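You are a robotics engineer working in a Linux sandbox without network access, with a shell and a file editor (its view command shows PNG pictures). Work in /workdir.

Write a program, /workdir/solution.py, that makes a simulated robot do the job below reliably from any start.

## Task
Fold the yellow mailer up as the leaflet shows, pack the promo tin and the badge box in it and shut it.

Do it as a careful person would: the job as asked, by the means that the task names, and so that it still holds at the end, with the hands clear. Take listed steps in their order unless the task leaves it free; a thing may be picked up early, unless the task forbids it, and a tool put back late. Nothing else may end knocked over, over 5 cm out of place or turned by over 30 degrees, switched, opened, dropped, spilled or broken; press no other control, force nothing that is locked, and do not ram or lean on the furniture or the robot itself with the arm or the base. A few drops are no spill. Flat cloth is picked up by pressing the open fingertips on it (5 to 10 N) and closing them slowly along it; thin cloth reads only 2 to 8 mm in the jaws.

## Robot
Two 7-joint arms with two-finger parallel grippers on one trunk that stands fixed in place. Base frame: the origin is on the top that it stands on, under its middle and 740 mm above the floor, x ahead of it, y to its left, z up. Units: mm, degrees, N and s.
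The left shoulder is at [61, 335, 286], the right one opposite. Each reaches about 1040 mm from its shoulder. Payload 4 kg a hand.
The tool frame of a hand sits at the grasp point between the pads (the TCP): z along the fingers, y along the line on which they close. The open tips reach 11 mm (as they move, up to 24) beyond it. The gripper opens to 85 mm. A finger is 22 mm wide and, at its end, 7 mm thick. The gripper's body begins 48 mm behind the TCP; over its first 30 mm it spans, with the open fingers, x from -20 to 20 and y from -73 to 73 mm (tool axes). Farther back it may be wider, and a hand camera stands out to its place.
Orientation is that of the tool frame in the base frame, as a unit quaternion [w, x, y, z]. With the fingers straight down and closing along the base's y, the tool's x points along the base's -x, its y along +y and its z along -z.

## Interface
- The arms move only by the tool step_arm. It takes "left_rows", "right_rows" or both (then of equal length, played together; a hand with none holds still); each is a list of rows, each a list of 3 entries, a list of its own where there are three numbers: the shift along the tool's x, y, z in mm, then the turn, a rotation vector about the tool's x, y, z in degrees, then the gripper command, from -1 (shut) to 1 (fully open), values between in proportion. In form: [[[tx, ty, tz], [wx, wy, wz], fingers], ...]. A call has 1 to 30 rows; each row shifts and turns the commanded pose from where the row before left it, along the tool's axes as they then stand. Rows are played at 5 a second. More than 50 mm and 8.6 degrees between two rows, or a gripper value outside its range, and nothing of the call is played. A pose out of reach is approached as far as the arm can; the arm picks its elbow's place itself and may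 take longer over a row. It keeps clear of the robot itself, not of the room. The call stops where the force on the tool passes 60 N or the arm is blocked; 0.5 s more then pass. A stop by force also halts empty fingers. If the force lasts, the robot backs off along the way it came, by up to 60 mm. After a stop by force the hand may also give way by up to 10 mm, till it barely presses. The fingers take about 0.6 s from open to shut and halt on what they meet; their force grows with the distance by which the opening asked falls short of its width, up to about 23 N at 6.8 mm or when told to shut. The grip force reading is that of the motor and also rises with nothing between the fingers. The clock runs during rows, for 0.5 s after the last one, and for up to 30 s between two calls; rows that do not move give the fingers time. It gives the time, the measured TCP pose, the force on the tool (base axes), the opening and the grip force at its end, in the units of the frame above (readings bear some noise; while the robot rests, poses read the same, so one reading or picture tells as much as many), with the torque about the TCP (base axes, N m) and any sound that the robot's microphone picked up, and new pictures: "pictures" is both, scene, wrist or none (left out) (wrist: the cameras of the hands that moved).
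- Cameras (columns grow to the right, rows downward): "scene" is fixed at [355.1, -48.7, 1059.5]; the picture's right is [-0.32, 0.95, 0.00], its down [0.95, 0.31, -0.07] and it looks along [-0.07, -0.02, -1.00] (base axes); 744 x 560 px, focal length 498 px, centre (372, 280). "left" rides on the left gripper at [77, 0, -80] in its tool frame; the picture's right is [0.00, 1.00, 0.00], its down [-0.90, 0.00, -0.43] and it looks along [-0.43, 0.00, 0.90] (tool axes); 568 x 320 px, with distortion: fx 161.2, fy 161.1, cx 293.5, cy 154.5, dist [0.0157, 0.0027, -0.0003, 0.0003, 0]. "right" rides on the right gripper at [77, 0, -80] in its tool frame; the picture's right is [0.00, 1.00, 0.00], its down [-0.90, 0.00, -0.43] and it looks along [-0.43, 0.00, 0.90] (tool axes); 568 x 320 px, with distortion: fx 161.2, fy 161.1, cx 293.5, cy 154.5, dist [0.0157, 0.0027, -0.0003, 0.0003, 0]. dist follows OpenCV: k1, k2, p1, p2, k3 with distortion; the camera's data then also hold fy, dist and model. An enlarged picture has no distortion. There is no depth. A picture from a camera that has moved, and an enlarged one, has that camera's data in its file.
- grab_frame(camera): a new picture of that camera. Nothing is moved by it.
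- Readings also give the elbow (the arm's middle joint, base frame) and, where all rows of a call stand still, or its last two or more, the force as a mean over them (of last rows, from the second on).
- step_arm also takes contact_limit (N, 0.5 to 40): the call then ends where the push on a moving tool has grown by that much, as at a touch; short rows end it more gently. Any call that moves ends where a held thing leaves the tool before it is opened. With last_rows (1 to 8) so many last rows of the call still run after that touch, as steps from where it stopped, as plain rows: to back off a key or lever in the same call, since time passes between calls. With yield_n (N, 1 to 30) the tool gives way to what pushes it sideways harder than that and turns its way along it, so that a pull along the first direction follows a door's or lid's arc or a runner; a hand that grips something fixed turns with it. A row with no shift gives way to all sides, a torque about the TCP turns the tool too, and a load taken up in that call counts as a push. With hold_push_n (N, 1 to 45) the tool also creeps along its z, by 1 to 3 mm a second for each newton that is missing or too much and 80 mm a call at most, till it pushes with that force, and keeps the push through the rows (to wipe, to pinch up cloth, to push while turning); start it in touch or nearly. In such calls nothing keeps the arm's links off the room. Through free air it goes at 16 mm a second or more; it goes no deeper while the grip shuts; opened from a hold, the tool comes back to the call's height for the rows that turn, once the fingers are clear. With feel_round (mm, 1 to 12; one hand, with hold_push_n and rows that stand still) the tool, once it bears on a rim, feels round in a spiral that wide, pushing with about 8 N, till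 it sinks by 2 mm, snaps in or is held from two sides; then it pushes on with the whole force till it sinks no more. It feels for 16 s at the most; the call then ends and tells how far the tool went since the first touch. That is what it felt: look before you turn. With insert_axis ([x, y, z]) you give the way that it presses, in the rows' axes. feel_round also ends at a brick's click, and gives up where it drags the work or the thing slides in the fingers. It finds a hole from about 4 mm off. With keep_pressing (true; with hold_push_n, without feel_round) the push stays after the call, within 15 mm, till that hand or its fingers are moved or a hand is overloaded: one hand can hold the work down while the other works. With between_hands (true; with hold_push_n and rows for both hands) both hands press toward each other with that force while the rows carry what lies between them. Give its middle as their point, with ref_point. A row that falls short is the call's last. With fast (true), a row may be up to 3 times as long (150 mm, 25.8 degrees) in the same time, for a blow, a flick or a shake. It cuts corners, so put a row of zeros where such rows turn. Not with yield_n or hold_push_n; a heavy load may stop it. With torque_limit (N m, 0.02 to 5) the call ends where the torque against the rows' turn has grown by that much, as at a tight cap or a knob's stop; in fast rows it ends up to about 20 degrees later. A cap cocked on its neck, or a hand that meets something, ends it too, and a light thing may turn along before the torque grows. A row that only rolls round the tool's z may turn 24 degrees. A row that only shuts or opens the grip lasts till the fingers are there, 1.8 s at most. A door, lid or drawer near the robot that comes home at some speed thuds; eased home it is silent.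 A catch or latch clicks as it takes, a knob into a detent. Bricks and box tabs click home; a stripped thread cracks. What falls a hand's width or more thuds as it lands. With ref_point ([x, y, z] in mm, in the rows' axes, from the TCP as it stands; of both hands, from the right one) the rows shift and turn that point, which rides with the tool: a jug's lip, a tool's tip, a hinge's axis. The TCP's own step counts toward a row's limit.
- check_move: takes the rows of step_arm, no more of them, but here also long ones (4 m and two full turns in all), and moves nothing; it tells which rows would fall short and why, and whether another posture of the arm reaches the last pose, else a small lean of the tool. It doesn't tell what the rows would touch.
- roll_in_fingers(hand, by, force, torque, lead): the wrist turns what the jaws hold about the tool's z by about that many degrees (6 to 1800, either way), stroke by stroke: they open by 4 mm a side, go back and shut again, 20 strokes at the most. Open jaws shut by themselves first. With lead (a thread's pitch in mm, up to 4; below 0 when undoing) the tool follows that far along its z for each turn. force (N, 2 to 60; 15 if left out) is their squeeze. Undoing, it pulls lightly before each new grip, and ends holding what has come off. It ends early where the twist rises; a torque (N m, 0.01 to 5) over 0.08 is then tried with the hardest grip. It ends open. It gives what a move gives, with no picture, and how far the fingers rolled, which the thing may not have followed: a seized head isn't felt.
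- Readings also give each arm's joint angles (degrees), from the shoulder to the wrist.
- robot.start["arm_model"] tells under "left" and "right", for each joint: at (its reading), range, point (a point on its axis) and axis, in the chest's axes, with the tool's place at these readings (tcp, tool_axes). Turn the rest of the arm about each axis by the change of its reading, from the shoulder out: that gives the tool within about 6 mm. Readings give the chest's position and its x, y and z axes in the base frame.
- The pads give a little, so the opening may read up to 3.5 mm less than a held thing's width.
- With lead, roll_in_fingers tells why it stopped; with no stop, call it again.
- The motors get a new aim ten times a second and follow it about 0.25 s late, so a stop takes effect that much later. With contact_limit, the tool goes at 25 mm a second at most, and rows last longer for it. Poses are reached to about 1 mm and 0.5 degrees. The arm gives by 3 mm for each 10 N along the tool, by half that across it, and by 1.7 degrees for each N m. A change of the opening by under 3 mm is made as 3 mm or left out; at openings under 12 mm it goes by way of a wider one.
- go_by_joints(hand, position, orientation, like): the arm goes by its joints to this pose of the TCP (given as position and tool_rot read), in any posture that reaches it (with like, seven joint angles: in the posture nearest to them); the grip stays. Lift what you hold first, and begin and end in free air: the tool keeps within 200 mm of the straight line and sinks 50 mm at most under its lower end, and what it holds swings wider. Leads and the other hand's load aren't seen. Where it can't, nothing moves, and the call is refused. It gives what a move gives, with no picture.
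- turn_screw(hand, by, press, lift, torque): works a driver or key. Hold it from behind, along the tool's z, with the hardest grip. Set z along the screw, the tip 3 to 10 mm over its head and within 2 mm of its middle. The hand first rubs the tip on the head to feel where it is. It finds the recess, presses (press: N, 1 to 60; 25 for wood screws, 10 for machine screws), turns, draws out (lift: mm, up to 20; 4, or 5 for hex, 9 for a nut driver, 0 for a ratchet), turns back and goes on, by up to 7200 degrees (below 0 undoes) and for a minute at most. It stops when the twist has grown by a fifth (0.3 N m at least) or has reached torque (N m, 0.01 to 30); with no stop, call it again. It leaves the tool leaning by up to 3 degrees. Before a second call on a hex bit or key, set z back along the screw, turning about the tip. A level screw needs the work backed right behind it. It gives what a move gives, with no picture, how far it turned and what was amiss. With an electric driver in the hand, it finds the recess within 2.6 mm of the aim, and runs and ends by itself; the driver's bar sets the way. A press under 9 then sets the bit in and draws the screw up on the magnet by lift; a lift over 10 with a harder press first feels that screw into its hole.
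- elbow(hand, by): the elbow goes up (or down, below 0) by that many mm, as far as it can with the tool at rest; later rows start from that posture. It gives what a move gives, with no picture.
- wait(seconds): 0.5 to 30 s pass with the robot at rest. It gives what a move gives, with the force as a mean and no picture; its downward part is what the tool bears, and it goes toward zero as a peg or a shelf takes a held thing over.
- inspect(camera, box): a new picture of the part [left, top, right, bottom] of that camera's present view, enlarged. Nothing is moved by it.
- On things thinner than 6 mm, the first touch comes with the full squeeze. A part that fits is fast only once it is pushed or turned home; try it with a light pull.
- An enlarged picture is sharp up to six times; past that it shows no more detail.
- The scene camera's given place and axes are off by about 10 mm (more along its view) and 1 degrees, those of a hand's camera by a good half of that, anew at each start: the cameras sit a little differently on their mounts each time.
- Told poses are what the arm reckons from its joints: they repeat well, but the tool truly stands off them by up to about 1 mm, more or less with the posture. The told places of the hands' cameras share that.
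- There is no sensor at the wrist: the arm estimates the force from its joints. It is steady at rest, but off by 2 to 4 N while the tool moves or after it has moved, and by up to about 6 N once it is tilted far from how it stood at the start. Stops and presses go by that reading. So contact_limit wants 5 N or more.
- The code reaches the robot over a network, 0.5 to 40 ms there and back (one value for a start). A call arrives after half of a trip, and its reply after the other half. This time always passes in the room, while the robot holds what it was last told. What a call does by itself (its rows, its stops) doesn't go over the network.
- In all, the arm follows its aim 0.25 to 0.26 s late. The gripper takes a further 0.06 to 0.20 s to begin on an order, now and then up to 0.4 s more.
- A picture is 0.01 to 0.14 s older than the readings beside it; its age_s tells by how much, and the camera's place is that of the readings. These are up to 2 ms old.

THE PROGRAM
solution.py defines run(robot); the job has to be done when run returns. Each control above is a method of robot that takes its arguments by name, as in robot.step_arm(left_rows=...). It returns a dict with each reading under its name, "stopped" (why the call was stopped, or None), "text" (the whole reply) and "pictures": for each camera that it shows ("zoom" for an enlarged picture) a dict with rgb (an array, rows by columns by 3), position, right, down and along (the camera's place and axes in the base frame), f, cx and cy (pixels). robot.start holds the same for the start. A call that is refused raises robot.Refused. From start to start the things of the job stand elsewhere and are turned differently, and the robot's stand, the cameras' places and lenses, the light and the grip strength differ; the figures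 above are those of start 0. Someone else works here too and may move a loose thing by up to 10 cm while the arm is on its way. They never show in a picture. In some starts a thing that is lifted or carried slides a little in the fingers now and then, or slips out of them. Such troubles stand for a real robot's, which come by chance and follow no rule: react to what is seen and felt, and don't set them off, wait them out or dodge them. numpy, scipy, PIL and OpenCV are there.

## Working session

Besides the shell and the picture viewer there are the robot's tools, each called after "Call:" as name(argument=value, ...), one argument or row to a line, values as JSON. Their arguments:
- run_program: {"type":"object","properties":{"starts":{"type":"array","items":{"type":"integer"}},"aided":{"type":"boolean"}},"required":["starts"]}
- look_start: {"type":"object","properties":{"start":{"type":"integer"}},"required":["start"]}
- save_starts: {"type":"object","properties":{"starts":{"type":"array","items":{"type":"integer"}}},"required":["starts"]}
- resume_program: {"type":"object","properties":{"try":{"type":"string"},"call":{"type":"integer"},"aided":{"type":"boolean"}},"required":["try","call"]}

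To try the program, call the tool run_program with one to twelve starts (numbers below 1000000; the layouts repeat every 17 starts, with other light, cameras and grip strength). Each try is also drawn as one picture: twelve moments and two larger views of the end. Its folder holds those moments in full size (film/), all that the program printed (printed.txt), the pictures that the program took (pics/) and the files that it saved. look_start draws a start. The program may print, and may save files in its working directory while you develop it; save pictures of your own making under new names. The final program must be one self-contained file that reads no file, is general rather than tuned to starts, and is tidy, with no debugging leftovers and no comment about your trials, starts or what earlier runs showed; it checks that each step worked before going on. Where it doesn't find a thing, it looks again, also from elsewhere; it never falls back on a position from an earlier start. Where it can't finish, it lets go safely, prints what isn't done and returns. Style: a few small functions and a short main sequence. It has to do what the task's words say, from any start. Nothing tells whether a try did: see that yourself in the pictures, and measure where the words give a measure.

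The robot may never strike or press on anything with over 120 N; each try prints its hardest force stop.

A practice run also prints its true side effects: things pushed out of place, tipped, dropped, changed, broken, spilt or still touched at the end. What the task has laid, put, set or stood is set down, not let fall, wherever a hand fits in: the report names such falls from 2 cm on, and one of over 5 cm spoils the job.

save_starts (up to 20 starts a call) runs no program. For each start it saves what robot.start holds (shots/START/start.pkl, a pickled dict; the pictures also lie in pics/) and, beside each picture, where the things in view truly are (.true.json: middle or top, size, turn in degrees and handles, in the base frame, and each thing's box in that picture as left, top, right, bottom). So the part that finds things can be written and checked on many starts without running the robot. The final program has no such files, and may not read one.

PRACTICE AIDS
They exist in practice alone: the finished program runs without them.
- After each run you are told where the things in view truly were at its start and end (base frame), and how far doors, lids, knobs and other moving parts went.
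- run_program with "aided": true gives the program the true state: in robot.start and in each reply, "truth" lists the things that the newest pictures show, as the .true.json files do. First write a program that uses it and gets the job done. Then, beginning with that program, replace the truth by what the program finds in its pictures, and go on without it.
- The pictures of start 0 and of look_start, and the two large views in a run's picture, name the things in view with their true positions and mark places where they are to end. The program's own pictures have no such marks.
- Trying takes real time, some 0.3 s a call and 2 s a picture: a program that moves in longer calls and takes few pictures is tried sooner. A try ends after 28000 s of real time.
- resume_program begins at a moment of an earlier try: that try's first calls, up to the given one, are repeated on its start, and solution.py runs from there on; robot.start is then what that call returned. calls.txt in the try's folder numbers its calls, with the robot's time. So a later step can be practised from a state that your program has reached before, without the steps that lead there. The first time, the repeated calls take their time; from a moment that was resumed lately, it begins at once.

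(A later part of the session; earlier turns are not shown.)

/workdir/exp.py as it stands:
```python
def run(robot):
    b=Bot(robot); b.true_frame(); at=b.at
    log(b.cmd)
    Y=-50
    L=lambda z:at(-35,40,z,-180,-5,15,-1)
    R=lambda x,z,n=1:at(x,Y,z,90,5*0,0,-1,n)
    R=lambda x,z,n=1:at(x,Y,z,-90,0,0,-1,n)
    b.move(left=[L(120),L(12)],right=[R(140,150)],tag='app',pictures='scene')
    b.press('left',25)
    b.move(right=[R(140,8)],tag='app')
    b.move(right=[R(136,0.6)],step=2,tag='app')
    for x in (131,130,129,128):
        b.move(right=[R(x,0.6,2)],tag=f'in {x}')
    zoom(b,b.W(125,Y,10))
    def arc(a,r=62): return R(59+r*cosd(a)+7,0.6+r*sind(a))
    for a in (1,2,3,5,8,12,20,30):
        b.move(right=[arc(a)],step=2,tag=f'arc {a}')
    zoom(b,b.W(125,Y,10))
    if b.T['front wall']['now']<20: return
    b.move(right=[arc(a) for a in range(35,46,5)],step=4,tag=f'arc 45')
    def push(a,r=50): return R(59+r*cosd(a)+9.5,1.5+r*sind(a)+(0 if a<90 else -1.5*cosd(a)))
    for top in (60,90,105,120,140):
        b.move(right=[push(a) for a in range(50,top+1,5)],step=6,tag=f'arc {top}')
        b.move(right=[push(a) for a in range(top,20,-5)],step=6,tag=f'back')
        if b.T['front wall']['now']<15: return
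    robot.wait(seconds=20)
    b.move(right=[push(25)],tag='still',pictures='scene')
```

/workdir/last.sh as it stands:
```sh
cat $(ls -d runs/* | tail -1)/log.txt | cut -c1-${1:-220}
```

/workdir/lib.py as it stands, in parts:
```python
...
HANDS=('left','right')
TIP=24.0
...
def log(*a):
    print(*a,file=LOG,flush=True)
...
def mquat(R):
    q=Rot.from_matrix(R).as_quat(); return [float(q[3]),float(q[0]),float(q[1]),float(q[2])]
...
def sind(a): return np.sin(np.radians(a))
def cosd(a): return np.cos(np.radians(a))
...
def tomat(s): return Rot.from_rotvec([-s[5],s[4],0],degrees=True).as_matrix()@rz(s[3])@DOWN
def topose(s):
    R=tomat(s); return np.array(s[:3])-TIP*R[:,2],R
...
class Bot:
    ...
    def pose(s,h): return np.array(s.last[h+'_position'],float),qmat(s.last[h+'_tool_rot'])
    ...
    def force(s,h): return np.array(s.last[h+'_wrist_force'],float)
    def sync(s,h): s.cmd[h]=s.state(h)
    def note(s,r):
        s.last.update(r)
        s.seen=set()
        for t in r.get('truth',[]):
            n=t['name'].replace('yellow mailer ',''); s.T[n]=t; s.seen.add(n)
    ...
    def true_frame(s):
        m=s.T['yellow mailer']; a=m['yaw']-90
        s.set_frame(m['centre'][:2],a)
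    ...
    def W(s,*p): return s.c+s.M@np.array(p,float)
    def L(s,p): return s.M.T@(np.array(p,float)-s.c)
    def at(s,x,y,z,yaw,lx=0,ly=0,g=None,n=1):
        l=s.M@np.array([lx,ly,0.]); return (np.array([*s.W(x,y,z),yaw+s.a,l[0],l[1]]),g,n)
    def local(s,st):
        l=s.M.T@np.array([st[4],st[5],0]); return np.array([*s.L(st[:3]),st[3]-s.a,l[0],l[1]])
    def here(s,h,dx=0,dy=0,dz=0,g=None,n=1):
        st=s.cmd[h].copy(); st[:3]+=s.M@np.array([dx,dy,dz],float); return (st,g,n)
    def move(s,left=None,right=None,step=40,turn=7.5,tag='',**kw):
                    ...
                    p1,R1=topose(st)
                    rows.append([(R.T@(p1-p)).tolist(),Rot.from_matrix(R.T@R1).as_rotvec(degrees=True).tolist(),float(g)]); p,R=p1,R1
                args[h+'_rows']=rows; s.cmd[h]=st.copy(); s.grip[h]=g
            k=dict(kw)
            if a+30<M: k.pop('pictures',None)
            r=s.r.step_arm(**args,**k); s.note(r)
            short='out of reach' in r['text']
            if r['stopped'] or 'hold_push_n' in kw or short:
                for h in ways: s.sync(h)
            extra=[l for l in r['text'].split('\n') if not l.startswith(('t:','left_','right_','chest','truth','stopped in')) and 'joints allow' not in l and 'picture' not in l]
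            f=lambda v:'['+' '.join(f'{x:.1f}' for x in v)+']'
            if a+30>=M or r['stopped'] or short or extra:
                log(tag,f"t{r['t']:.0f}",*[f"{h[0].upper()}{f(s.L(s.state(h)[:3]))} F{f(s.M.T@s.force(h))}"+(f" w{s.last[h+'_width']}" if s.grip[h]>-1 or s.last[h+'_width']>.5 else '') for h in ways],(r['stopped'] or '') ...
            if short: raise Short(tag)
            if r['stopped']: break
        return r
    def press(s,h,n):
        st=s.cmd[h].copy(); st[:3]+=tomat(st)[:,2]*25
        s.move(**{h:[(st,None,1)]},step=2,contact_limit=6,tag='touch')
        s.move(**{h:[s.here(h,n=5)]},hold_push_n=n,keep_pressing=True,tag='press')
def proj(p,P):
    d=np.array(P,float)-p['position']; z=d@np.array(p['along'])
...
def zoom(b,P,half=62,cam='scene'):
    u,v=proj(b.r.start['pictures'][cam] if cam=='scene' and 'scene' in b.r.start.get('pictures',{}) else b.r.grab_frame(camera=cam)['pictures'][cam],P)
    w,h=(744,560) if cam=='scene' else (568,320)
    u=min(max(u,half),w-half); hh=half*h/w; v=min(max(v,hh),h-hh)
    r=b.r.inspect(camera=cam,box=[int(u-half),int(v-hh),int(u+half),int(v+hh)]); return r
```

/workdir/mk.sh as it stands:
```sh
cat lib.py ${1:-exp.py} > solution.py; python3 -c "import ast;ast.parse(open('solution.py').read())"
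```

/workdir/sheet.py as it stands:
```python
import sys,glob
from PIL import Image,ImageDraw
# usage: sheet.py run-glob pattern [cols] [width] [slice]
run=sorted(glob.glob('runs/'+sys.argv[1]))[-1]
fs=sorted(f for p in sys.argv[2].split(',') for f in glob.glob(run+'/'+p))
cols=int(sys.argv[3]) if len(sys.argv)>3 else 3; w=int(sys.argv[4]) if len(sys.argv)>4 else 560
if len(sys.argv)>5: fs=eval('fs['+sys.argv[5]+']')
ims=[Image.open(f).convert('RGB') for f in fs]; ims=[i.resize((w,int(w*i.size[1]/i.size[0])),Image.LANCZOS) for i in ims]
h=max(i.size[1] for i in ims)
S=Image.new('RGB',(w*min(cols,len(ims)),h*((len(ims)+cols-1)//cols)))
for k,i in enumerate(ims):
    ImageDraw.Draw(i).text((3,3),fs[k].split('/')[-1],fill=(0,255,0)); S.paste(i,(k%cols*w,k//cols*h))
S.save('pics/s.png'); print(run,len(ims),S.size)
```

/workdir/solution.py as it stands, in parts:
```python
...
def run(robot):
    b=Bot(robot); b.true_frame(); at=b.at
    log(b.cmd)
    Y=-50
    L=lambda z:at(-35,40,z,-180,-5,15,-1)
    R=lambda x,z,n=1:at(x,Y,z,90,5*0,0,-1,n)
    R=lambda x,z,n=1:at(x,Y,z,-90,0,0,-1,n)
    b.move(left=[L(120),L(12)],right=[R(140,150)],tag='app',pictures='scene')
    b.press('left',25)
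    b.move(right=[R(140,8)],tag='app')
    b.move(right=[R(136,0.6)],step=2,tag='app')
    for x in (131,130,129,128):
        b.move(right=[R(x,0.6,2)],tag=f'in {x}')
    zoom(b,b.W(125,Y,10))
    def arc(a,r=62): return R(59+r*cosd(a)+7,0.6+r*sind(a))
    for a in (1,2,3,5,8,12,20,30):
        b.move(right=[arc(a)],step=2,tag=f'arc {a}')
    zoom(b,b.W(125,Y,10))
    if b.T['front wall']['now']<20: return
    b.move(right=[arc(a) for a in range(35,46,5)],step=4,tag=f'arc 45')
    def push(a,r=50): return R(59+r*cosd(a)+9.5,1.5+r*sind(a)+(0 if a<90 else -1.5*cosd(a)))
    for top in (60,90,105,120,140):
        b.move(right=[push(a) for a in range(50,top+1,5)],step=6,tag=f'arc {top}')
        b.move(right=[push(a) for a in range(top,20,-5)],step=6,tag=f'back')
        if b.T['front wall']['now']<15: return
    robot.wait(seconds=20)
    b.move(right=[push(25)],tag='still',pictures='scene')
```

View /workdir/pics/s.png

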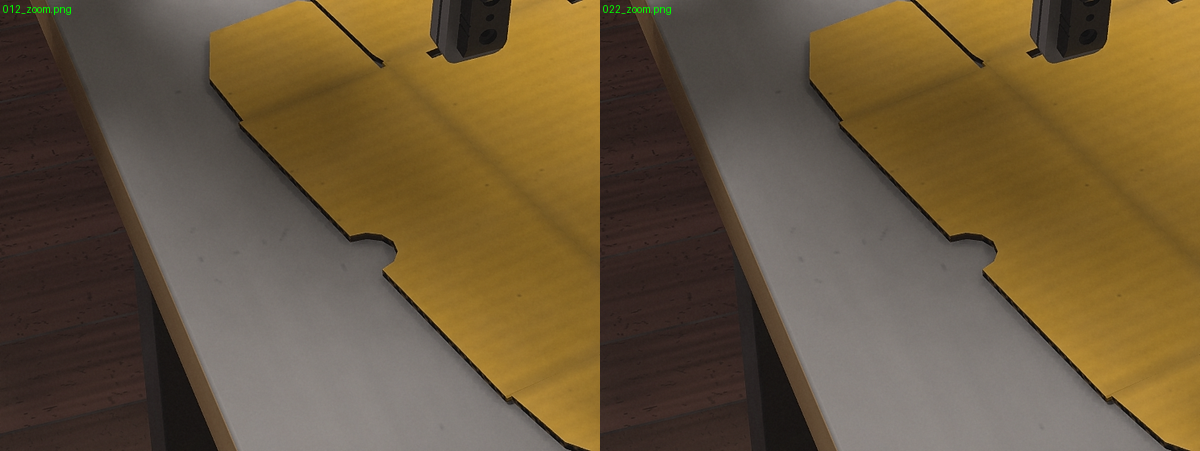

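```bash
cd /workdir; python3 - <<'E'
import pickle,numpy as np
np.set_printoptions(suppress=True,precision=1,linewidth=150)
for i in range(17):
    s=pickle.load(open(f'shots/{i}/start.pkl','rb'))
    print(i,s['left_joint angles'],s['right_joint angles'],np.array(s['left_tool_rot']).round(1),np.array(s['right_tool_rot']).round(1))
E
```

```text
0 [6.5, 19.9, -29.9, 85.6, 10.1, 77.1, 142.9] [23.9, 32.5, 52.1, 83.2, -25.9, 76.7, -150.5] [0. 0. 1. 0.] [0. 0. 1. 0.]
1 [22.8, 36.9, -17.8, 52.5, 10.6, 91.9, 143.2] [34.9, 31.8, 58.5, 90.1, -27.9, 73.8, -152.3] [0. 0. 1. 0.] [0. 0. 1. 0.]
2 [24.5, 12.5, -17.8, 88.5, 3.8, 79.6, 137.4] [-44.0, 31.9, -82.3, 85.2, 31.7, 90.0, 142.9] [0. 0. 1. 0.] [0. 0. 1. 0.]
3 [22.8, 27.6, -19.4, 80.8, 9.3, 73.2, 137.2] [28.6, 29.5, 59.1, 82.8, -25.3, 81.6, -149.3] [0. 0. 1. 0.] [ 0.  0.  1. -0.]
4 [27.7, 41.1, -15.7, 50.9, 10.3, 89.1, 140.2] [48.1, 20.1, 78.2, 92.1, -19.7, 83.9, -148.5] [0. 0. 1. 0.] [0. 0. 1. 0.]
5 [-2.5, 20.9, -43.1, 81.6, 14.2, 83.1, 139.6] [-43.2, 36.1, -84.5, 89.1, 35.9, 87.4, 138.0] [0. 0. 1. 0.] [0. 0. 1. 0.]
6 [-25.9, 29.3, -59.1, 86.9, 25.4, 78.3, 144.9] [-10.2, 20.2, -46.2, 93.7, 15.2, 72.5, 141.2] [0. 0. 1. 0.] [0. 0. 1. 0.]
7 [16.3, 36.5, -28.5, 53.4, 16.5, 93.4, 141.0] [37.6, 27.4, 62.2, 93.2, -25.0, 74.7, -151.3] [ 0. -0.  1. -0.] [0. 0. 1. 0.]
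8 [23.0, 39.1, -22.1, 48.8, 13.8, 94.0, 140.5] [-7.1, 23.8, 32.6, 89.0, -13.3, 71.2, -138.1] [0. 0. 1. 0.] [ 0. -0.  1.  0.]
9 [13.7, 21.6, -24.3, 81.1, 8.8, 79.3, 141.8] [-43.2, 39.8, -86.2, 93.5, 40.0, 84.8, 134.1] [-0.  0.  1.  0.] [ 0. -0.  1. -0.]
10 [26.2, 39.5, -16.3, 47.7, 10.2, 93.9, 141.7] [0.9, 8.3, 33.4, 97.5, -4.7, 75.6, -146.7] [-0.  0.  1.  0.] [0. 0. 1. 0.]
11 [26.1, 40.1, -16.9, 52.2, 10.7, 88.9, 140.6] [-49.1, 43.3, -91.1, 99.3, 43.6, 84.0, 131.9] [0. 0. 1. 0.] [0. 0. 1. 0.]
12 [39.1, 18.4, -5.1, 89.9, 1.7, 71.7, 135.5] [-49.1, 33.7, -78.7, 87.7, 33.2, 85.6, 149.8] [0. 0. 1. 0.] [0. 0. 1. 0.]
13 [12.6, 25.3, -28.0, 86.8, 12.3, 70.9, 137.8] [-45.0, 32.8, -83.9, 86.3, 32.6, 89.7, 142.0] [0. 0. 1. 0.] [0. 0. 1. 0.]
14 [36.0, 29.8, -3.0, 78.7, 1.7, 71.6, 140.9] [109.5, -40.0, 75.9, 105.0, 38.7, 87.3, 140.1] [0. 0. 1. 0.] [0. 0. 1. 0.]
15 [-0.5, 24.2, -42.0, 88.6, 16.6, 73.6, 136.4] [-29.8, 33.2, -71.8, 81.6, 31.5, 87.3, 139.5] [0. 0. 1. 0.] [0. 0. 1. 0.]
16 [14.3, 25.2, -27.2, 83.1, 11.7, 74.4, 137.6] [-42.4, 37.1, -84.5, 90.1, 37.0, 86.6, 136.7] [0. 0. 1. 0.] [0. 0. 1. 0.]
```

```bash
cd /workdir
cat >> lib.py <<'E'
def home(b,yaws=(0,0)):
    for h,sg,yaw in (('left',1,yaws[0]),('right',-1,yaws[1])):
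        st=np.array([420,sg*260,250,yaw,0,0.]); p,R=topose(st)
        r=b.r.go_by_joints(hand=h,position=p.tolist(),orientation=mquat(R),like=[0,20,-20,88,8,75,-20-sg*yaw])
        b.note(r); b.cmd[h]=st; b.sync(h); log('home',r['t'],b.cmd[h].round(1),r[h+'_joint angles'],r['stopped'])
E
python3 - <<'E'
s=open('exp.py').read()
s=s.replace("log(b.cmd)","home(b)")
s=s.replace("at(-35,40,z,-180,-5,15,-1)","at(-35,40,z,0,-5,15,-1)")
s=s.replace("b.move(left=[L(120),L(12)],right=[R(140,150)],tag='app',pictures='scene')","b.move(right=[R(140,150)],tag='app'); b.move(left=[L(120),L(12)],tag='app',pictures='scene')")
open('exp.py','w').write(s)
E
sh mk.sh
```

```text
(no output)
```

Call:
run_program(
  starts=[3],
  aided=true,
)

```text
start 3: the program ran to its end; ended at 40 s after 22 calls; force stops 0; side effects: mailer is still touched; picture: runs/007_start3/film.png
truly, at the start (base frame, mm): yellow mailer middle [228.0, -77.0, 2.0], turned 103.0 degrees; promo tin middle [152.0, 239.0, 10.0], turned -137.0 degrees; yellow mailer inside top [224.0, -78.0, 3.0], turned 103.0 degrees; badge box middle [205.0, -372.0, 10.0], turned -47.0 degrees; yellow mailer right front ear middle [288.0, 57.0, 2.0], turned to -0.0 degrees (shut 90.0, open 0.0); yellow mailer front wall middle [316.0, -56.0, 2.0], turned to 0.0 degrees (shut 90.0, open 0.0); yellow mailer left front ear middle [342.0, -169.0, 2.0], turned to -0.0 degrees (shut 90.0, open 0.0); yellow mailer right outer wall middle [199.0, 45.0, 2.0], turned to -0.0 degrees (shut 90.0, open 0.0); yellow mailer right wall top middle [191.0, 79.0, 2.0], turned to 0.0 degrees (shut 90.0, open 0.0); yellow mailer right inner wall middle [183.0, 112.0, 2.0], turned to 0.0 degrees (shut 90.0, open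 0.0); yellow mailer left inner wall middle [273.0, -266.0, 2.0], turned to 0.0 degrees (shut 90.0, open 0.0); yellow mailer left outer wall middle [257.0, -198.0, 2.0], turned to -0.0 degrees (shut 90.0, open 0.0); yellow mailer left wall top middle [265.0, -232.0, 2.0], turned to 0.0 degrees (shut 90.0, open 0.0); yellow mailer right back ear middle [114.0, 15.0, 2.0], turned to 0.0 degrees (shut 90.0, open 0.0); yellow mailer back wall middle [140.0, -98.0, 2.0], turned to -0.0 degrees (shut 90.0, open 0.0)
truly, at the end (base frame, mm): yellow mailer middle [229.0, -78.0, 2.0], turned 103.0 degrees; promo tin middle [152.0, 239.0, 10.0], turned -137.0 degrees; yellow mailer inside top [225.0, -79.0, 3.0], turned 103.0 degrees; badge box middle [205.0, -372.0, 10.0], turned -47.0 degrees; yellow mailer back wall middle [140.0, -99.0, 2.0], turned to 0.0 degrees (shut 90.0, open 0.0); yellow mailer front wall middle [316.0, -57.0, 2.0], turned to -0.0 degrees (shut 90.0, open 0.0); yellow mailer left front ear middle [342.0, -170.0, 2.0], turned to -0.0 degrees (shut 90.0, open 0.0); yellow mailer right outer wall middle [200.0, 44.0, 2.0], turned to 0.0 degrees (shut 90.0, open 0.0); yellow mailer right back ear middle [115.0, 15.0, 2.0], turned to 0.0 degrees (shut 90.0, open 0.0); yellow mailer right wall top middle [191.0, 78.0, 2.0], turned to -0.0 degrees (shut 90.0, open 0.0); yellow mailer right front ear middle [288.0, 56.0, 2.0], turned to 0.0 degrees (shut 90.0, open 0.0); yellow mailer left outer wall middle [258.0, -199.0, 2.0], turned to 0.0 degrees (shut 90.0, open 0.0); yellow mailer lid middle [54.0, -119.0, 2.0], turned to -0.0 degrees (shut 90.0, open 0.0); yellow mailer right inner wall middle [183.0, 111.0, 2.0], turned to -0.0 degrees (shut 90.0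, open 0.0); yellow mailer right lid wing middle [29.0, -17.0, 2.0], turned to 0.0 degrees (shut 90.0, open 0.0); yellow mailer left wall top middle [266.0, -233.0, 2.0], turned to -0.0 degrees (shut 90.0, open 0.0)
truly, parts that move: yellow mailer right front ear turns from 90 (shut) to 0 (open) degrees: -0 at the start, -0 to -0 on the way, 0 at the end; yellow mailer front wall turns from 90 (shut) to 0 (open) degrees: 0 at the start, 0 to 0 on the way, -0 at the end; yellow mailer left front ear turns from 90 (shut) to 0 (open) degrees: -0 at the start, -0 to -0 on the way, -0 at the end; yellow mailer right outer wall turns from 90 (shut) to 0 (open) degrees: -0 at the start, -0 to -0 on the way, 0 at the end; yellow mailer right wall top turns from 90 (shut) to 0 (open) degrees: 0 at the start, 0 to 0 on the way, -0 at the end; yellow mailer right inner wall turns from 90 (shut) to 0 (open) degrees: 0 at the start, 0 to 0 on the way, -0 at the end; yellow mailer left inner wall turns from 90 (shut) to 0 (open) degrees: 0 at the start, 0 to 0 on the way, 0 at the end; yellow mailer left outer wall turns from 90 (shut) to 0 (open) degrees: -0 at the start, -0 to -0 on the way, 0 at the end
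```

```bash
cd /workdir; sh last.sh; python3 sheet.py '*' 'pics/*zoom.png' 2 600
```

```text
home 8.4 [ 4.200e+02  2.602e+02  2.504e+02 -2.000e-01  1.000e-01  1.000e-01] [-8.2, 11.7, -22.7, 100.8, 4.7, 68.6, -15.6] None
home 15.8 [ 4.199e+02 -2.598e+02  2.497e+02 -3.000e-01  1.000e-01 -0.000e+00] [-10.2, 12.0, -25.6, 100.8, 5.5, 68.6, -17.1] None
app t18 R[139.1 -50.6 149.3] F[-0.4 -0.6 -0.8]    M[0,0,2|0|0]
app t22 L[-34.1 39.0 10.8] F[0.4 1.3 0.8]    M[0,0,2|0|0]
touch t24 L[-33.0 36.5 4.6] F[1.0 0.6 1.8] in row 7 (left hand): the force on the tool changed by as much   M[0,0,2|0|0]
press t25 L[-32.9 36.3 3.5] F[-0.3 8.6 24.9]    M[0,0,2|0|0]
app t27 R[139.1 -50.7 7.8] F[-0.7 0.3 -0.6]    M[0,0,2|0|0]
app t28 R[135.3 -50.6 0.5] F[0.1 0.2 -0.6]    M[0,0,2|0|0]
in 131 t29 R[130.6 -50.7 0.7] F[0.4 -0.7 -0.3]    M[0,0,2|0|0]
in 130 t30 R[130.1 -50.3 1.1] F[1.0 -0.7 -0.4]    M[0,0,2|0|0]
in 129 t31 R[128.5 -50.6 1.0] F[0.4 -1.1 -1.3]    M[0,0,2|0|0]
in 128 t32 R[128.1 -50.7 1.0] F[1.7 -0.4 0.8]    M[0,0,2|0|0]
arc 1 t32 R[127.6 -50.4 2.2] F[0.7 -0.6 -0.8]    M[0,0,2|0|0]
arc 2 t33 R[127.6 -50.6 3.1] F[0.3 0.0 -2.7]    M[0,0,2|0|0]
arc 3 t34 R[127.9 -50.7 4.2] F[0.7 -0.7 -2.1]    M[0,0,2|0|0]
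arc 5 t35 R[127.4 -50.8 5.6] F[0.3 -1.2 -1.5]    M[0,0,2|0|0]
arc 8 t36 R[126.3 -50.3 8.9] F[-0.1 -0.1 -2.4]    M[0,0,2|0|0]
arc 12 t37 R[126.1 -50.7 12.9] F[0.3 0.1 -2.5]    M[-0,-1,2|0|0]
arc 20 t38 R[123.7 -50.1 21.5] F[1.1 -0.8 -1.2]    M[1,-1,2|0|0]
arc 30 t40 R[118.6 -51.0 31.7] F[0.4 -0.5 -1.5]    M[1,-1,2|0|0]
runs/007_start3 2 (1200, 451)
```

View /workdir/pics/s.png

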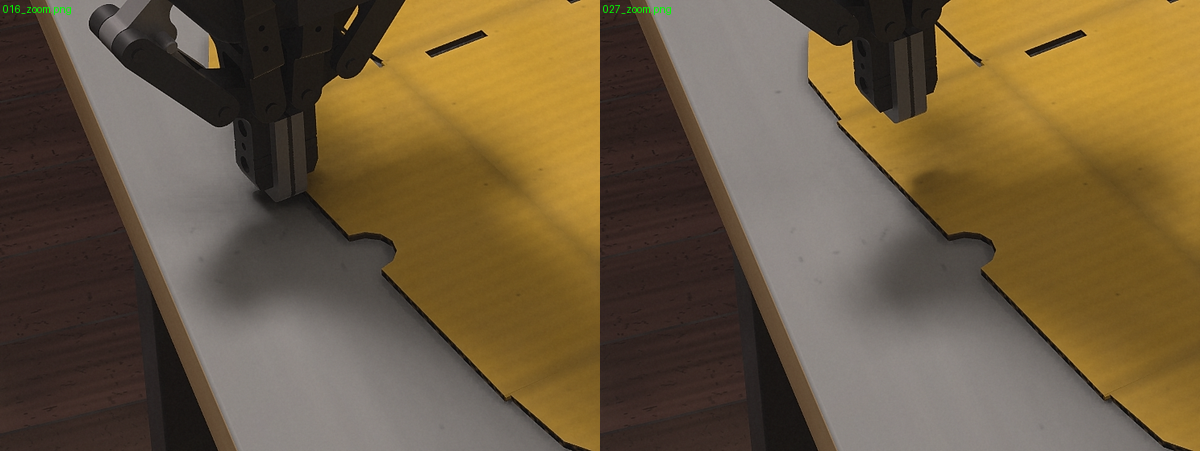

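```bash
cd /workdir; python3 - <<'E'
s=open('lib.py').read()
s=s.replace('''    def at(s,x,y,z,yaw,lx=0,ly=0,g=None,n=1):
        l=s.M@np.array([lx,ly,0.]); return (np.array([*s.W(x,y,z),yaw+s.a,l[0],l[1]]),g,n)
''','''    def at(s,x,y,z,yaw,lx=0,ly=0,g=None,n=1,pt=(0,0,TIP)):
        l=s.M@np.array([lx,ly,0.]); st=np.array([*s.W(x,y,z),yaw+s.a,l[0],l[1]])
        st[:3]+=tomat(st)@(np.array([0,0,TIP])-pt); return (st,g,n)
    def where(s,h,pt=(0,0,TIP)):
        p,R=s.pose(h); return s.L(p+R@np.array(pt,float))
''')
open('lib.py','w').write(s)
E
cat > exp.py <<'E'
def run(robot):
    b=Bot(robot); b.true_frame(); at=b.at
    home(b)
    Y=-45; PT=(0,-42.6,11)
    L=lambda z:at(-35,55,z,0,-5,15,-1)
    R=lambda x,z,n=1,l=7:at(x,Y,z,-90,l,0,1,n,PT)
    b.move(right=[R(130,150)],tag='app'); b.move(left=[L(120),L(12)],tag='app',pictures='scene')
    b.press('left',20)
    b.move(right=[R(128,8)],tag='app')
    b.move(right=[R(128,-4)],step=1,contact_limit=5,tag='table')
    z0=b.where('right',PT)[2]; log('z0',z0)
    b.move(right=[R(128,z0+.3)],step=1,tag='up')
    b.move(right=[R(110,z0+.3)],step=1,contact_limit=5,tag='edge')
    x0=b.where('right',PT)[0]; log('x0',x0)
    b.move(right=[R(x0-1.5,z0+.3,2)],tag='in')
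    zoom(b,b.W(125,Y,10))
    def arc(a,r=x0-1.5-59): return R(59+r*cosd(a),z0+.3+r*sind(a))
    for a in (2,5,12,20,30):
        b.move(right=[arc(a)],step=2,tag=f'arc {a}')
    zoom(b,b.W(125,Y,10))
    if b.T['front wall']['now']<20: return
    b.move(right=[arc(a) for a in range(35,46,5)],step=4,tag=f'arc 45')
    def push(a,r=50): return R(59+r*cosd(a)+1.5,1.5+r*sind(a)+(0 if a<90 else -1.5*cosd(a)))
    for top in (60,90,105,120,140):
        b.move(right=[push(a) for a in range(50,top+1,5)],step=6,tag=f'arc {top}')
        b.move(right=[push(a) for a in range(top,20,-5)],step=6,tag=f'back')
        if b.T['front wall']['now']<15: return
    robot.wait(seconds=20)
    b.move(right=[push(25)],tag='still',pictures='scene')
E
sh mk.sh
```

```text
(no output)
```

Call:
run_program(
  starts=[3],
  aided=true,
)

```text
start 3: the program ran to its end; ended at 40 s after 18 calls; force stops 0; side effects: mailer is still touched; picture: runs/008_start3/film.png
truly, at the start (base frame, mm): yellow mailer middle [228.0, -77.0, 2.0], turned 103.0 degrees; promo tin middle [152.0, 239.0, 10.0], turned -137.0 degrees; yellow mailer inside top [224.0, -78.0, 3.0], turned 103.0 degrees; badge box middle [205.0, -372.0, 10.0], turned -47.0 degrees; yellow mailer right front ear middle [288.0, 57.0, 2.0], turned to -0.0 degrees (shut 90.0, open 0.0); yellow mailer front wall middle [316.0, -56.0, 2.0], turned to 0.0 degrees (shut 90.0, open 0.0); yellow mailer left front ear middle [342.0, -169.0, 2.0], turned to -0.0 degrees (shut 90.0, open 0.0); yellow mailer right outer wall middle [199.0, 45.0, 2.0], turned to -0.0 degrees (shut 90.0, open 0.0); yellow mailer right wall top middle [191.0, 79.0, 2.0], turned to 0.0 degrees (shut 90.0, open 0.0); yellow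 mailer right inner wall middle [183.0, 112.0, 2.0], turned to 0.0 degrees (shut 90.0, open 0.0); yellow mailer left inner wall middle [273.0, -266.0, 2.0], turned to 0.0 degrees (shut 90.0, open 0.0); yellow mailer left outer wall middle [257.0, -198.0, 2.0], turned to -0.0 degrees (shut 90.0, open 0.0); yellow mailer left wall top middle [265.0, -232.0, 2.0], turned to 0.0 degrees (shut 90.0, open 0.0); yellow mailer right back ear middle [114.0, 15.0, 2.0], turned to 0.0 degrees (shut 90.0, open 0.0); yellow mailer back wall middle [140.0, -98.0, 2.0], turned to -0.0 degrees (shut 90.0, open 0.0)
truly, at the end (base frame, mm): yellow mailer middle [228.0, -78.0, 2.0], turned 103.0 degrees; promo tin middle [152.0, 239.0, 10.0], turned -137.0 degrees; yellow mailer inside top [224.0, -79.0, 3.0], turned 103.0 degrees; badge box middle [205.0, -372.0, 10.0], turned -47.0 degrees; yellow mailer front wall middle [316.0, -58.0, 2.0], turned to 0.6 degrees (shut 90.0, open 0.0); yellow mailer right outer wall middle [200.0, 44.0, 2.0], turned to 0.0 degrees (shut 90.0, open 0.0); yellow mailer right back ear middle [115.0, 15.0, 2.0], turned to 0.0 degrees (shut 90.0, open 0.0); yellow mailer back wall middle [140.0, -99.0, 2.0], turned to 0.0 degrees (shut 90.0, open 0.0); yellow mailer left front ear middle [341.0, -171.0, 2.0], turned to -0.0 degrees (shut 90.0, open 0.0); yellow mailer right wall top middle [192.0, 78.0, 2.0], turned to -0.0 degrees (shut 90.0, open 0.0); yellow mailer left outer wall middle [256.0, -200.0, 2.0], turned to 0.0 degrees (shut 90.0, open 0.0); yellow mailer right front ear middle [289.0, 55.0, 2.0], turned to 0.0 degrees (shut 90.0, open 0.0); yellow mailer right inner wall middle [184.0, 111.0, 2.0], turned to -0.0 degrees (shut 90.0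, open 0.0); yellow mailer left wall top middle [264.0, -234.0, 2.0], turned to -0.0 degrees (shut 90.0, open 0.0); yellow mailer right lid wing middle [29.0, -16.0, 2.0], turned to 0.0 degrees (shut 90.0, open 0.0); yellow mailer lid middle [53.0, -118.0, 2.0], turned to -0.0 degrees (shut 90.0, open 0.0)
truly, parts that move: yellow mailer right front ear turns from 90 (shut) to 0 (open) degrees: -0 at the start, -0 to -0 on the way, 0 at the end; yellow mailer front wall turns from 90 (shut) to 0 (open) degrees: 0 at the start, 0 to 4.2 on the way, 0.6 at the end; yellow mailer left front ear turns from 90 (shut) to 0 (open) degrees: -0 at the start, -0 to -0 on the way, -0 at the end; yellow mailer right outer wall turns from 90 (shut) to 0 (open) degrees: -0 at the start, -0 to -0 on the way, 0 at the end; yellow mailer right wall top turns from 90 (shut) to 0 (open) degrees: 0 at the start, 0 to 0 on the way, -0 at the end; yellow mailer right inner wall turns from 90 (shut) to 0 (open) degrees: 0 at the start, 0 to 0 on the way, -0 at the end; yellow mailer left inner wall turns from 90 (shut) to 0 (open) degrees: 0 at the start, 0 to 0 on the way, 0 at the end; yellow mailer left outer wall turns from 90 (shut) to 0 (open) degrees: -0 at the start, -0 to -0 on the way, 0 at the end
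```

```bash
cd /workdir; sh last.sh; python3 sheet.py '*' 'pics/*zoom.png' 2 600
```

```text
home 8.5 [ 4.200e+02  2.595e+02  2.501e+02 -1.000e-01  2.000e-01 -2.000e-01] [-8.9, 12.0, -24.1, 100.6, 5.3, 68.8, -16.6] None
home 15.8 [ 4.198e+02 -2.603e+02  2.501e+02 -2.000e-01  0.000e+00  1.000e-01] [-9.9, 11.8, -25.1, 100.8, 5.5, 68.5, -16.9] None
app t18 R[85.9 -44.7 142.4] F[-0.2 -0.6 -0.7] w85.0    M[0,0,2|0|0]
app t22 L[-34.4 53.6 11.9] F[0.5 1.5 0.4]    M[0,0,2|0|0]
touch t24 L[-33.0 51.3 4.5] F[0.7 1.1 2.5] in row 7 (left hand): the force on the tool changed by as much   M[0,0,2|0|0]
press t25 L[-33.1 51.0 3.5] F[-1.5 6.8 18.6]    M[0,0,2|0|0]
app t27 R[84.2 -44.3 0.7] F[-0.8 -0.1 -0.2] w85.0    M[0,0,2|0|0]
table t30 R[84.5 -44.0 -7.6] F[-0.8 -0.3 1.2] w85.0 in row 12 (right hand): the force on the tool changed by as mu   M[0,0,2|0|0]
z0 0.20657623223162958
up t30 R[83.7 -45.0 -7.5] F[-0.2 0.5 -0.3] w85.0    M[0,0,2|0|0]
edge t33 R[78.1 -45.3 -7.0] F[1.7 -0.1 -2.8] w85.0 in row 9 (right hand): the force on the tool changed by as muc   M[0,0,2|0|0]
x0 122.00739970496156
in t34 R[78.0 -44.9 -7.4] F[2.6 0.1 1.1] w85.0    M[-0,-1,2|0|0]
arc 2 t35 R[77.4 -45.6 -6.0] F[2.5 -1.7 -1.4] w85.0   fw=2 M[-0,-1,2|0|0]
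arc 5 t36 R[77.3 -45.6 -2.5] F[1.9 -1.5 -3.6] w85.0   fw=4 M[-0,-1,2|0|0]
arc 12 t37 R[75.5 -44.7 4.7] F[0.3 0.1 -2.1] w85.0   fw=1 M[-0,-1,2|0|0]
arc 20 t38 R[73.1 -45.0 13.4] F[0.1 -0.2 -0.8] w85.0   fw=1 M[-0,-1,2|0|0]
arc 30 t40 R[68.4 -44.8 22.3] F[0.4 -0.8 -1.8] w85.0   fw=1 M[-0,-1,2|0|0]
runs/008_start3 2 (1200, 451)
```

```bash
cd /workdir; python3 - <<'E'
s=open('exp.py').read()
s=s.replace("Y=-45;","Y=-35;").replace("at(-35,55,z,0,-5,15,-1)","at(-40,30,z,0,-8,22,-1)").replace("'left',20","'left',25")
s=s.replace("b.move(right=[R(x0-1.5,z0+.3,2)],tag='in')","for d in (2,3,4,5): b.move(right=[R(x0-d,z0+.5,2)],tag='in')").replace("r=x0-1.5-59","r=x0-5-59")
s=s.replace("(2,5,12,20,30)","(2,4,6,9,12,16,20,25,30)")
s=s.replace("b.move(right=[arc(a)],step=2,tag=f'arc {a}')","b.move(right=[arc(a),arc(a),arc(a)],step=2,tag=f'arc {a}')")
open('exp.py','w').write(s)
s=open('lib.py').read()
s=s.replace("log('home',r['t'],b.cmd[h].round(1),r[h+'_joint angles'],r['stopped'])","r['stopped'] and log('home',r['stopped'])")
open('lib.py','w').write(s)
E
sh mk.sh
```

```text
(no output)
```

Call:
run_program(
  starts=[3],
  aided=true,
)

```text
start 3: the program ran to its end; ended at 50 s after 25 calls; force stops 1, the hardest at 60 N; side effects: mailer is still touched; picture: runs/009_start3/film.png
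truly, at the start (base frame, mm): yellow mailer middle [228.0, -77.0, 2.0], turned 103.0 degrees; promo tin middle [152.0, 239.0, 10.0], turned -137.0 degrees; yellow mailer inside top [224.0, -78.0, 3.0], turned 103.0 degrees; badge box middle [205.0, -372.0, 10.0], turned -47.0 degrees; yellow mailer right front ear middle [288.0, 57.0, 2.0], turned to -0.0 degrees (shut 90.0, open 0.0); yellow mailer front wall middle [316.0, -56.0, 2.0], turned to 0.0 degrees (shut 90.0, open 0.0); yellow mailer left front ear middle [342.0, -169.0, 2.0], turned to -0.0 degrees (shut 90.0, open 0.0); yellow mailer right outer wall middle [199.0, 45.0, 2.0], turned to -0.0 degrees (shut 90.0, open 0.0); yellow mailer right wall top middle [191.0, 79.0, 2.0], turned to 0.0 degrees (shut 90.0, open 0.0); yellow mailer right inner wall middle [183.0, 112.0, 2.0], turned to 0.0 degrees (shut 90.0, open 0.0); yellow mailer left inner wall middle [273.0, -266.0, 2.0], turned to 0.0 degrees (shut 90.0, open 0.0); yellow mailer left outer wall middle [257.0, -198.0, 2.0], turned to -0.0 degrees (shut 90.0, open 0.0); yellow mailer left wall top middle [265.0, -232.0, 2.0], turned to 0.0 degrees (shut 90.0, open 0.0); yellow mailer right back ear middle [114.0, 15.0, 2.0], turned to 0.0 degrees (shut 90.0, open 0.0); yellow mailer back wall middle [140.0, -98.0, 2.0], turned to -0.0 degrees (shut 90.0, open 0.0)
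truly, at the end (base frame, mm): yellow mailer middle [228.0, -80.0, 2.0], turned 103.0 degrees; promo tin middle [152.0, 239.0, 10.0], turned -137.0 degrees; yellow mailer inside top [224.0, -81.0, 3.0], turned 103.0 degrees; badge box middle [205.0, -372.0, 10.0], turned -47.0 degrees; yellow mailer front wall middle [316.0, -60.0, 2.0], turned to 0.0 degrees (shut 90.0, open 0.0); yellow mailer back wall middle [140.0, -101.0, 2.0], turned to 0.0 degrees (shut 90.0, open 0.0); yellow mailer left front ear middle [341.0, -174.0, 2.0], turned to 0.0 degrees (shut 90.0, open 0.0); yellow mailer right back ear middle [115.0, 13.0, 2.0], turned to 0.1 degrees (shut 90.0, open 0.0); yellow mailer right outer wall middle [200.0, 41.0, 2.0], turned to 0.2 degrees (shut 90.0, open 0.0); yellow mailer left outer wall middle [256.0, -202.0, 2.0], turned to 0.0 degrees (shut 90.0, open 0.0); yellow mailer right wall top middle [192.0, 75.0, 2.0], turned to -0.0 degrees (shut 90.0, open 0.0); yellow mailer lid middle [53.0, -120.0, 2.0], turned to 0.1 degrees (shut 90.0, open 0.0); yellow mailer left wall top middle [264.0, -236.0, 2.0], turned to -0.0 degrees (shut 90.0, open 0.0); yellow mailer right front ear middle [289.0, 53.0, 2.0], turned to 0.0 degrees (shut 90.0, open 0.0); yellow mailer right lid wing middle [29.0, -18.0, 2.0], turned to 0.0 degrees (shut 90.0, open 0.0); yellow mailer left back ear middle [167.0, -214.0, 2.0], turned to 0.0 degrees (shut 90.0, open 0.0)
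truly, parts that move: yellow mailer right front ear turns from 90 (shut) to 0 (open) degrees: -0 at the start, -0 to -0 on the way, 0 at the end; yellow mailer front wall turns from 90 (shut) to 0 (open) degrees: 0 at the start, 0 to 11.4 on the way, 0 at the end; yellow mailer left front ear turns from 90 (shut) to 0 (open) degrees: -0 at the start, -0 to -0 on the way, 0 at the end; yellow mailer right outer wall turns from 90 (shut) to 0 (open) degrees: -0 at the start, -0 to 0.5 on the way, 0.2 at the end; yellow mailer right wall top turns from 90 (shut) to 0 (open) degrees: 0 at the start, 0 to 0 on the way, -0 at the end; yellow mailer right inner wall turns from 90 (shut) to 0 (open) degrees: 0 at the start, 0 to 0 on the way, -0 at the end; yellow mailer left inner wall turns from 90 (shut) to 0 (open) degrees: 0 at the start, 0 to 0 on the way, 0 at the end; yellow mailer left outer wall turns from 90 (shut) to 0 (open) degrees: -0 at the start, -0 to 0.1 on the way, 0 at the end
```

```bash
cd /workdir; sh last.sh; python3 sheet.py '*' 'pics/*zoom.png' 2 600
```

```text
app t18 R[85.6 -34.7 142.2] F[-0.3 -0.5 -0.8] w85.0    M[0,0,2|0|0]
app t22 L[-39.2 28.5 12.5] F[0.4 0.6 0.3]    M[0,0,2|0|0]
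touch t24 L[-37.5 25.3 5.6] F[0.8 -0.6 2.9] in row 7 (left hand): the force on the tool changed by as much   M[-0,-1,2|0|0]
press t26 L[-37.2 25.0 4.2] F[-1.7 8.4 22.0]    M[-0,-1,2|0|0]
app t27 R[83.1 -34.4 0.9] F[-0.1 -0.4 0.5] w85.0    M[-0,-1,2|0|0]
table t30 R[83.4 -34.5 -7.7] F[-0.6 -0.7 0.5] w85.0 in row 12 (right hand): the force on the tool changed by as mu   M[1,-1,2|0|0]
z0 0.20533554280042132
up t31 R[84.0 -35.1 -6.9] F[0.1 -0.0 -0.8] w85.0    M[1,-1,2|0|0]
edge t33 R[78.2 -35.3 -6.6] F[1.9 -0.6 -1.9] w85.0 in row 9 (right hand): the force on the tool changed by as muc   M[1,-1,2|0|0]
x0 122.11093413938191
in t34 R[78.2 -34.8 -7.7] F[4.1 -1.8 0.4] w85.0    M[1,-1,2|0|0]
in t35 R[78.1 -34.9 -7.4] F[5.3 -1.0 -0.9] w85.0    M[1,-1,2|0|0]
in t36 R[78.1 -34.9 -7.8] F[6.3 -2.1 0.5] w85.0    M[1,-1,2|0|0]
in t37 R[77.7 -35.2 -6.8] F[8.4 -1.9 -0.5] w85.0   fw=1 M[1,-2,2|0|0]
arc 2 t38 R[77.8 -35.4 -5.2] F[7.6 -2.8 -1.3] w85.4   fw=2 M[-0,-2,2|0|0]
arc 4 t40 R[77.5 -35.3 -3.7] F[5.8 -3.5 -1.7] w85.4   fw=4 M[-0,-2,2|0|0]
arc 6 t41 R[77.2 -35.5 -1.9] F[6.8 -3.0 -2.1] w85.4   fw=5 M[-0,-2,2|0|0]
arc 9 t42 R[76.9 -35.6 0.8] F[5.7 -1.3 -2.2] w85.4   fw=8 M[-0,-2,2|0|0]
arc 12 t43 R[76.5 -35.7 4.2] F[6.8 -2.4 -3.2] w85.4   bw=1 fw=9 M[-0,-2,2|0|1]
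arc 16 t45 R[75.4 -35.4 8.9] F[8.3 -3.1 -3.7] w85.4   bw=2 fw=10 M[-0,-2,3|0|1]
arc 20 t46 R[74.5 -35.7 11.8] F[8.7 -3.0 -3.1] w85.4   bw=2 fw=11 M[-1,-3,4|0|2]
arc 25 t47 R[72.4 -35.2 13.2] F[-1.2 -0.6 -0.2] w85.0 in row 3 (left hand): the force on the tool passed its limit a stops so far: 1, the hardest at 60 N  M[-1,-3,2|0|0]
arc 30 t50 R[65.4 -35.5 22.2] F[1.5 -0.5 -1.5] w85.0  stops so far: 1, the hardest at 60 N  M[-1,-3,2|0|0]
runs/009_start3 2 (1200, 451)
```

```bash
cd /workdir; python3 - <<'E'
s=open('lib.py').read()
s=s.replace("""for h in ways],(r['stopped']""","""if h in ways else f"({f(s.M.T@s.force(h))})" for h in HANDS if h in ways or np.linalg.norm(s.force(h))>4],(r['stopped']""")
s=s.replace("""        st=s.cmd[h].copy(); st[:3]+=tomat(st)[:,2]*25
        s.move(**{h:[(st,None,1)]},step=2,contact_limit=6,tag='touch')
        s.move(**{h:[s.here(h,n=5)]},hold_push_n=n,keep_pressing=True,tag='press')
""","""        s.move(**{h:[s.here(h,dz=-25)]},step=2,contact_limit=6,tag='touch')
        s.move(**{h:[s.here(h,dz=-n*.28,n=3)]},tag='press')
""")
open('lib.py','w').write(s)
s=open('exp.py').read()
s=s.replace("Y=-35;","Y=-50;").replace("at(-40,30,z,0,-8,22,-1)","at(25,45,z,0,-5,22,-1)")
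s=s.replace("(2,3,4,5)","(3,5)").replace("(2,4,6,9,12,16,20,25,30)","(4,9,12,16,20,25,30)")
open('exp.py','w').write(s)
E
sh mk.sh
```

```text
(no output)
```

Call:
run_program(
  starts=[3],
  aided=true,
)

```text
start 3: the program ran to its end; ended at 44 s after 21 calls; force stops 0; side effects: mailer is still touched; picture: runs/010_start3/film.png
truly, at the start (base frame, mm): yellow mailer middle [228.0, -77.0, 2.0], turned 103.0 degrees; promo tin middle [152.0, 239.0, 10.0], turned -137.0 degrees; yellow mailer inside top [224.0, -78.0, 3.0], turned 103.0 degrees; badge box middle [205.0, -372.0, 10.0], turned -47.0 degrees; yellow mailer right front ear middle [288.0, 57.0, 2.0], turned to -0.0 degrees (shut 90.0, open 0.0); yellow mailer front wall middle [316.0, -56.0, 2.0], turned to 0.0 degrees (shut 90.0, open 0.0); yellow mailer left front ear middle [342.0, -169.0, 2.0], turned to -0.0 degrees (shut 90.0, open 0.0); yellow mailer right outer wall middle [199.0, 45.0, 2.0], turned to -0.0 degrees (shut 90.0, open 0.0); yellow mailer right wall top middle [191.0, 79.0, 2.0], turned to 0.0 degrees (shut 90.0, open 0.0); yellow mailer right inner wall middle [183.0, 112.0, 2.0], turned to 0.0 degrees (shut 90.0, open 0.0); yellow mailer left inner wall middle [273.0, -266.0, 2.0], turned to 0.0 degrees (shut 90.0, open 0.0); yellow mailer left outer wall middle [257.0, -198.0, 2.0], turned to -0.0 degrees (shut 90.0, open 0.0); yellow mailer left wall top middle [265.0, -232.0, 2.0], turned to 0.0 degrees (shut 90.0, open 0.0); yellow mailer right back ear middle [114.0, 15.0, 2.0], turned to 0.0 degrees (shut 90.0, open 0.0); yellow mailer back wall middle [140.0, -98.0, 2.0], turned to -0.0 degrees (shut 90.0, open 0.0)
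truly, at the end (base frame, mm): yellow mailer middle [219.0, -77.0, 2.0], turned 101.0 degrees; promo tin middle [152.0, 239.0, 10.0], turned -137.0 degrees; badge box middle [205.0, -372.0, 10.0], turned -47.0 degrees; yellow mailer front wall middle [308.0, -60.0, 2.0], turned to 1.1 degrees (shut 90.0, open 0.0); yellow mailer left front ear middle [329.0, -174.0, 2.0], turned to 0.0 degrees (shut 90.0, open 0.0); yellow mailer right outer wall middle [195.0, 46.0, 2.0], turned to 0.0 degrees (shut 90.0, open 0.0); yellow mailer right front ear middle [285.0, 54.0, 2.0], turned to 0.0 degrees (shut 90.0, open 0.0); yellow mailer left outer wall middle [243.0, -200.0, 2.0], turned to 0.0 degrees (shut 90.0, open 0.0); yellow mailer right wall top middle [189.0, 80.0, 2.0], turned to -0.0 degrees (shut 90.0, open 0.0); yellow mailer back wall middle [130.0, -94.0, 2.0], turned to -0.0 degrees (shut 90.0, open 0.0); yellow mailer right back ear middle [110.0, 20.0, 2.0], turned to 0.0 degrees (shut 90.0, open 0.0); yellow mailer left wall top middle [250.0, -234.0, 2.0], turned to -0.0 degrees (shut 90.0, open 0.0); yellow mailer right inner wall middle [182.0, 113.0, 2.0], turned to -0.0 degrees (shut 90.0, open 0.0); yellow mailer left inner wall middle [257.0, -268.0, 2.0], turned to -0.0 degrees (shut 90.0, open 0.0); yellow mailer left back ear middle [154.0, -208.0, 2.0], turned to 0.0 degrees (shut 90.0, open 0.0); yellow mailer lid middle [43.0, -111.0, 2.0], turned to 0.0 degrees (shut 90.0, open 0.0)
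truly, parts that move: yellow mailer right front ear turns from 90 (shut) to 0 (open) degrees: -0 at the start, -0 to -0 on the way, 0 at the end; yellow mailer front wall turns from 90 (shut) to 0 (open) degrees: 0 at the start, 0 to 1.1 on the way, 1.1 at the end; yellow mailer left front ear turns from 90 (shut) to 0 (open) degrees: -0 at the start, -0 to -0 on the way, 0 at the end; yellow mailer right outer wall turns from 90 (shut) to 0 (open) degrees: -0 at the start, -0 to -0 on the way, 0 at the end; yellow mailer right wall top turns from 90 (shut) to 0 (open) degrees: 0 at the start, 0 to 0 on the way, -0 at the end; yellow mailer right inner wall turns from 90 (shut) to 0 (open) degrees: 0 at the start, 0 to 0 on the way, -0 at the end; yellow mailer left inner wall turns from 90 (shut) to 0 (open) degrees: 0 at the start, 0 to 0 on the way, -0 at the end; yellow mailer left outer wall turns from 90 (shut) to 0 (open) degrees: -0 at the start, -0 to -0 on the way, 0 at the end
```

```bash
cd /workdir; sh last.sh; python3 sheet.py '*' 'pics/*zoom.png' 2 600
```

```text
app t18 R[85.3 -50.6 142.2] F[-0.1 -0.5 -0.9] w85.0    M[0,0,2|0|0]
app t22 L[25.9 44.2 10.4] F[-0.4 1.3 -0.3]    M[0,0,2|0|0]
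touch t23 L[26.1 44.1 4.9] F[1.2 0.4 2.1] in row 6 (left hand): the force on the tool changed by as much   M[0,0,2|0|0]
press t24 L[26.1 44.3 3.9] F[1.1 3.6 17.2]    M[0,0,2|0|0]
app t26 ([1.0 3.9 17.5]) R[83.5 -50.5 -0.3] F[-1.3 0.2 0.2] w85.0    M[0,0,2|0|0]
table t29 ([3.1 1.5 3.7]) R[84.4 -50.3 -7.7] F[-1.3 -0.8 0.4] w85.0 in row 12 (right hand): the force on the tool changed by as mu   M[0,0,2|0|0]
z0 0.20607945485573786
up t30 ([2.9 1.5 3.6]) R[84.0 -49.9 -7.3] F[0.9 -0.9 -0.8] w85.0    M[0,0,2|0|0]
edge t33 R[73.0 -50.4 -6.8] F[0.3 0.3 -2.0] w85.0 in row 14 (right hand): the force on the tool changed by as mu   M[-4,1,2|-1|0]
x0 116.84217432484417
in t34 R[71.7 -50.4 -7.3] F[2.9 -0.5 -0.5] w85.0    M[-5,1,2|-1|0]
in t35 R[68.8 -50.5 -7.5] F[3.4 -2.0 -0.1] w85.0    M[-8,2,2|-2|0]
arc 4 t36 R[67.5 -50.0 -4.2] F[0.1 -0.9 -1.3] w85.0   fw=1 M[-9,2,2|-2|0]
arc 9 t38 R[67.1 -49.6 0.5] F[0.7 0.4 -1.8] w85.0   fw=1 M[-9,2,2|-2|0]
arc 12 t39 R[66.9 -49.8 2.8] F[-0.3 -0.9 -1.2] w85.0   fw=1 M[-9,2,2|-2|0]
arc 16 t40 R[66.0 -49.9 6.7] F[0.1 -0.2 -1.9] w85.0   fw=1 M[-9,2,2|-2|0]
arc 20 t42 R[64.9 -49.4 10.1] F[-0.3 -0.7 -1.8] w85.0   fw=1 M[-9,2,2|-2|0]
arc 25 t43 R[63.3 -49.7 14.1] F[-0.0 -0.5 -1.7] w85.0   fw=1 M[-9,2,2|-2|0]
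arc 30 t44 R[61.1 -49.9 18.5] F[0.2 -0.3 -1.4] w85.0   fw=1 M[-9,2,2|-2|0]
runs/010_start3 2 (1200, 451)
```

```bash
cd /workdir
python3 - <<'E'
s=open('lib.py').read()
s=s.replace("""                for h in ways: s.sync(h)
""","""                for h in (HANDS if r['stopped'] else ways): s.sync(h)
""")
open('lib.py','w').write(s)
s=open('exp.py').read()
s=s.replace("    b.press('left',20)\n","").replace("    b.press('left',25)\n","")
s=s.replace("""    b.move(right=[R(110,z0+.3)],step=1,contact_limit=5,tag='edge')
    x0=b.where('right',PT)[0]; log('x0',x0)
""","""    b.press('left',28); x0=122
""")
open('exp.py','w').write(s)
E
sh mk.sh
```

```text
(no output)
```

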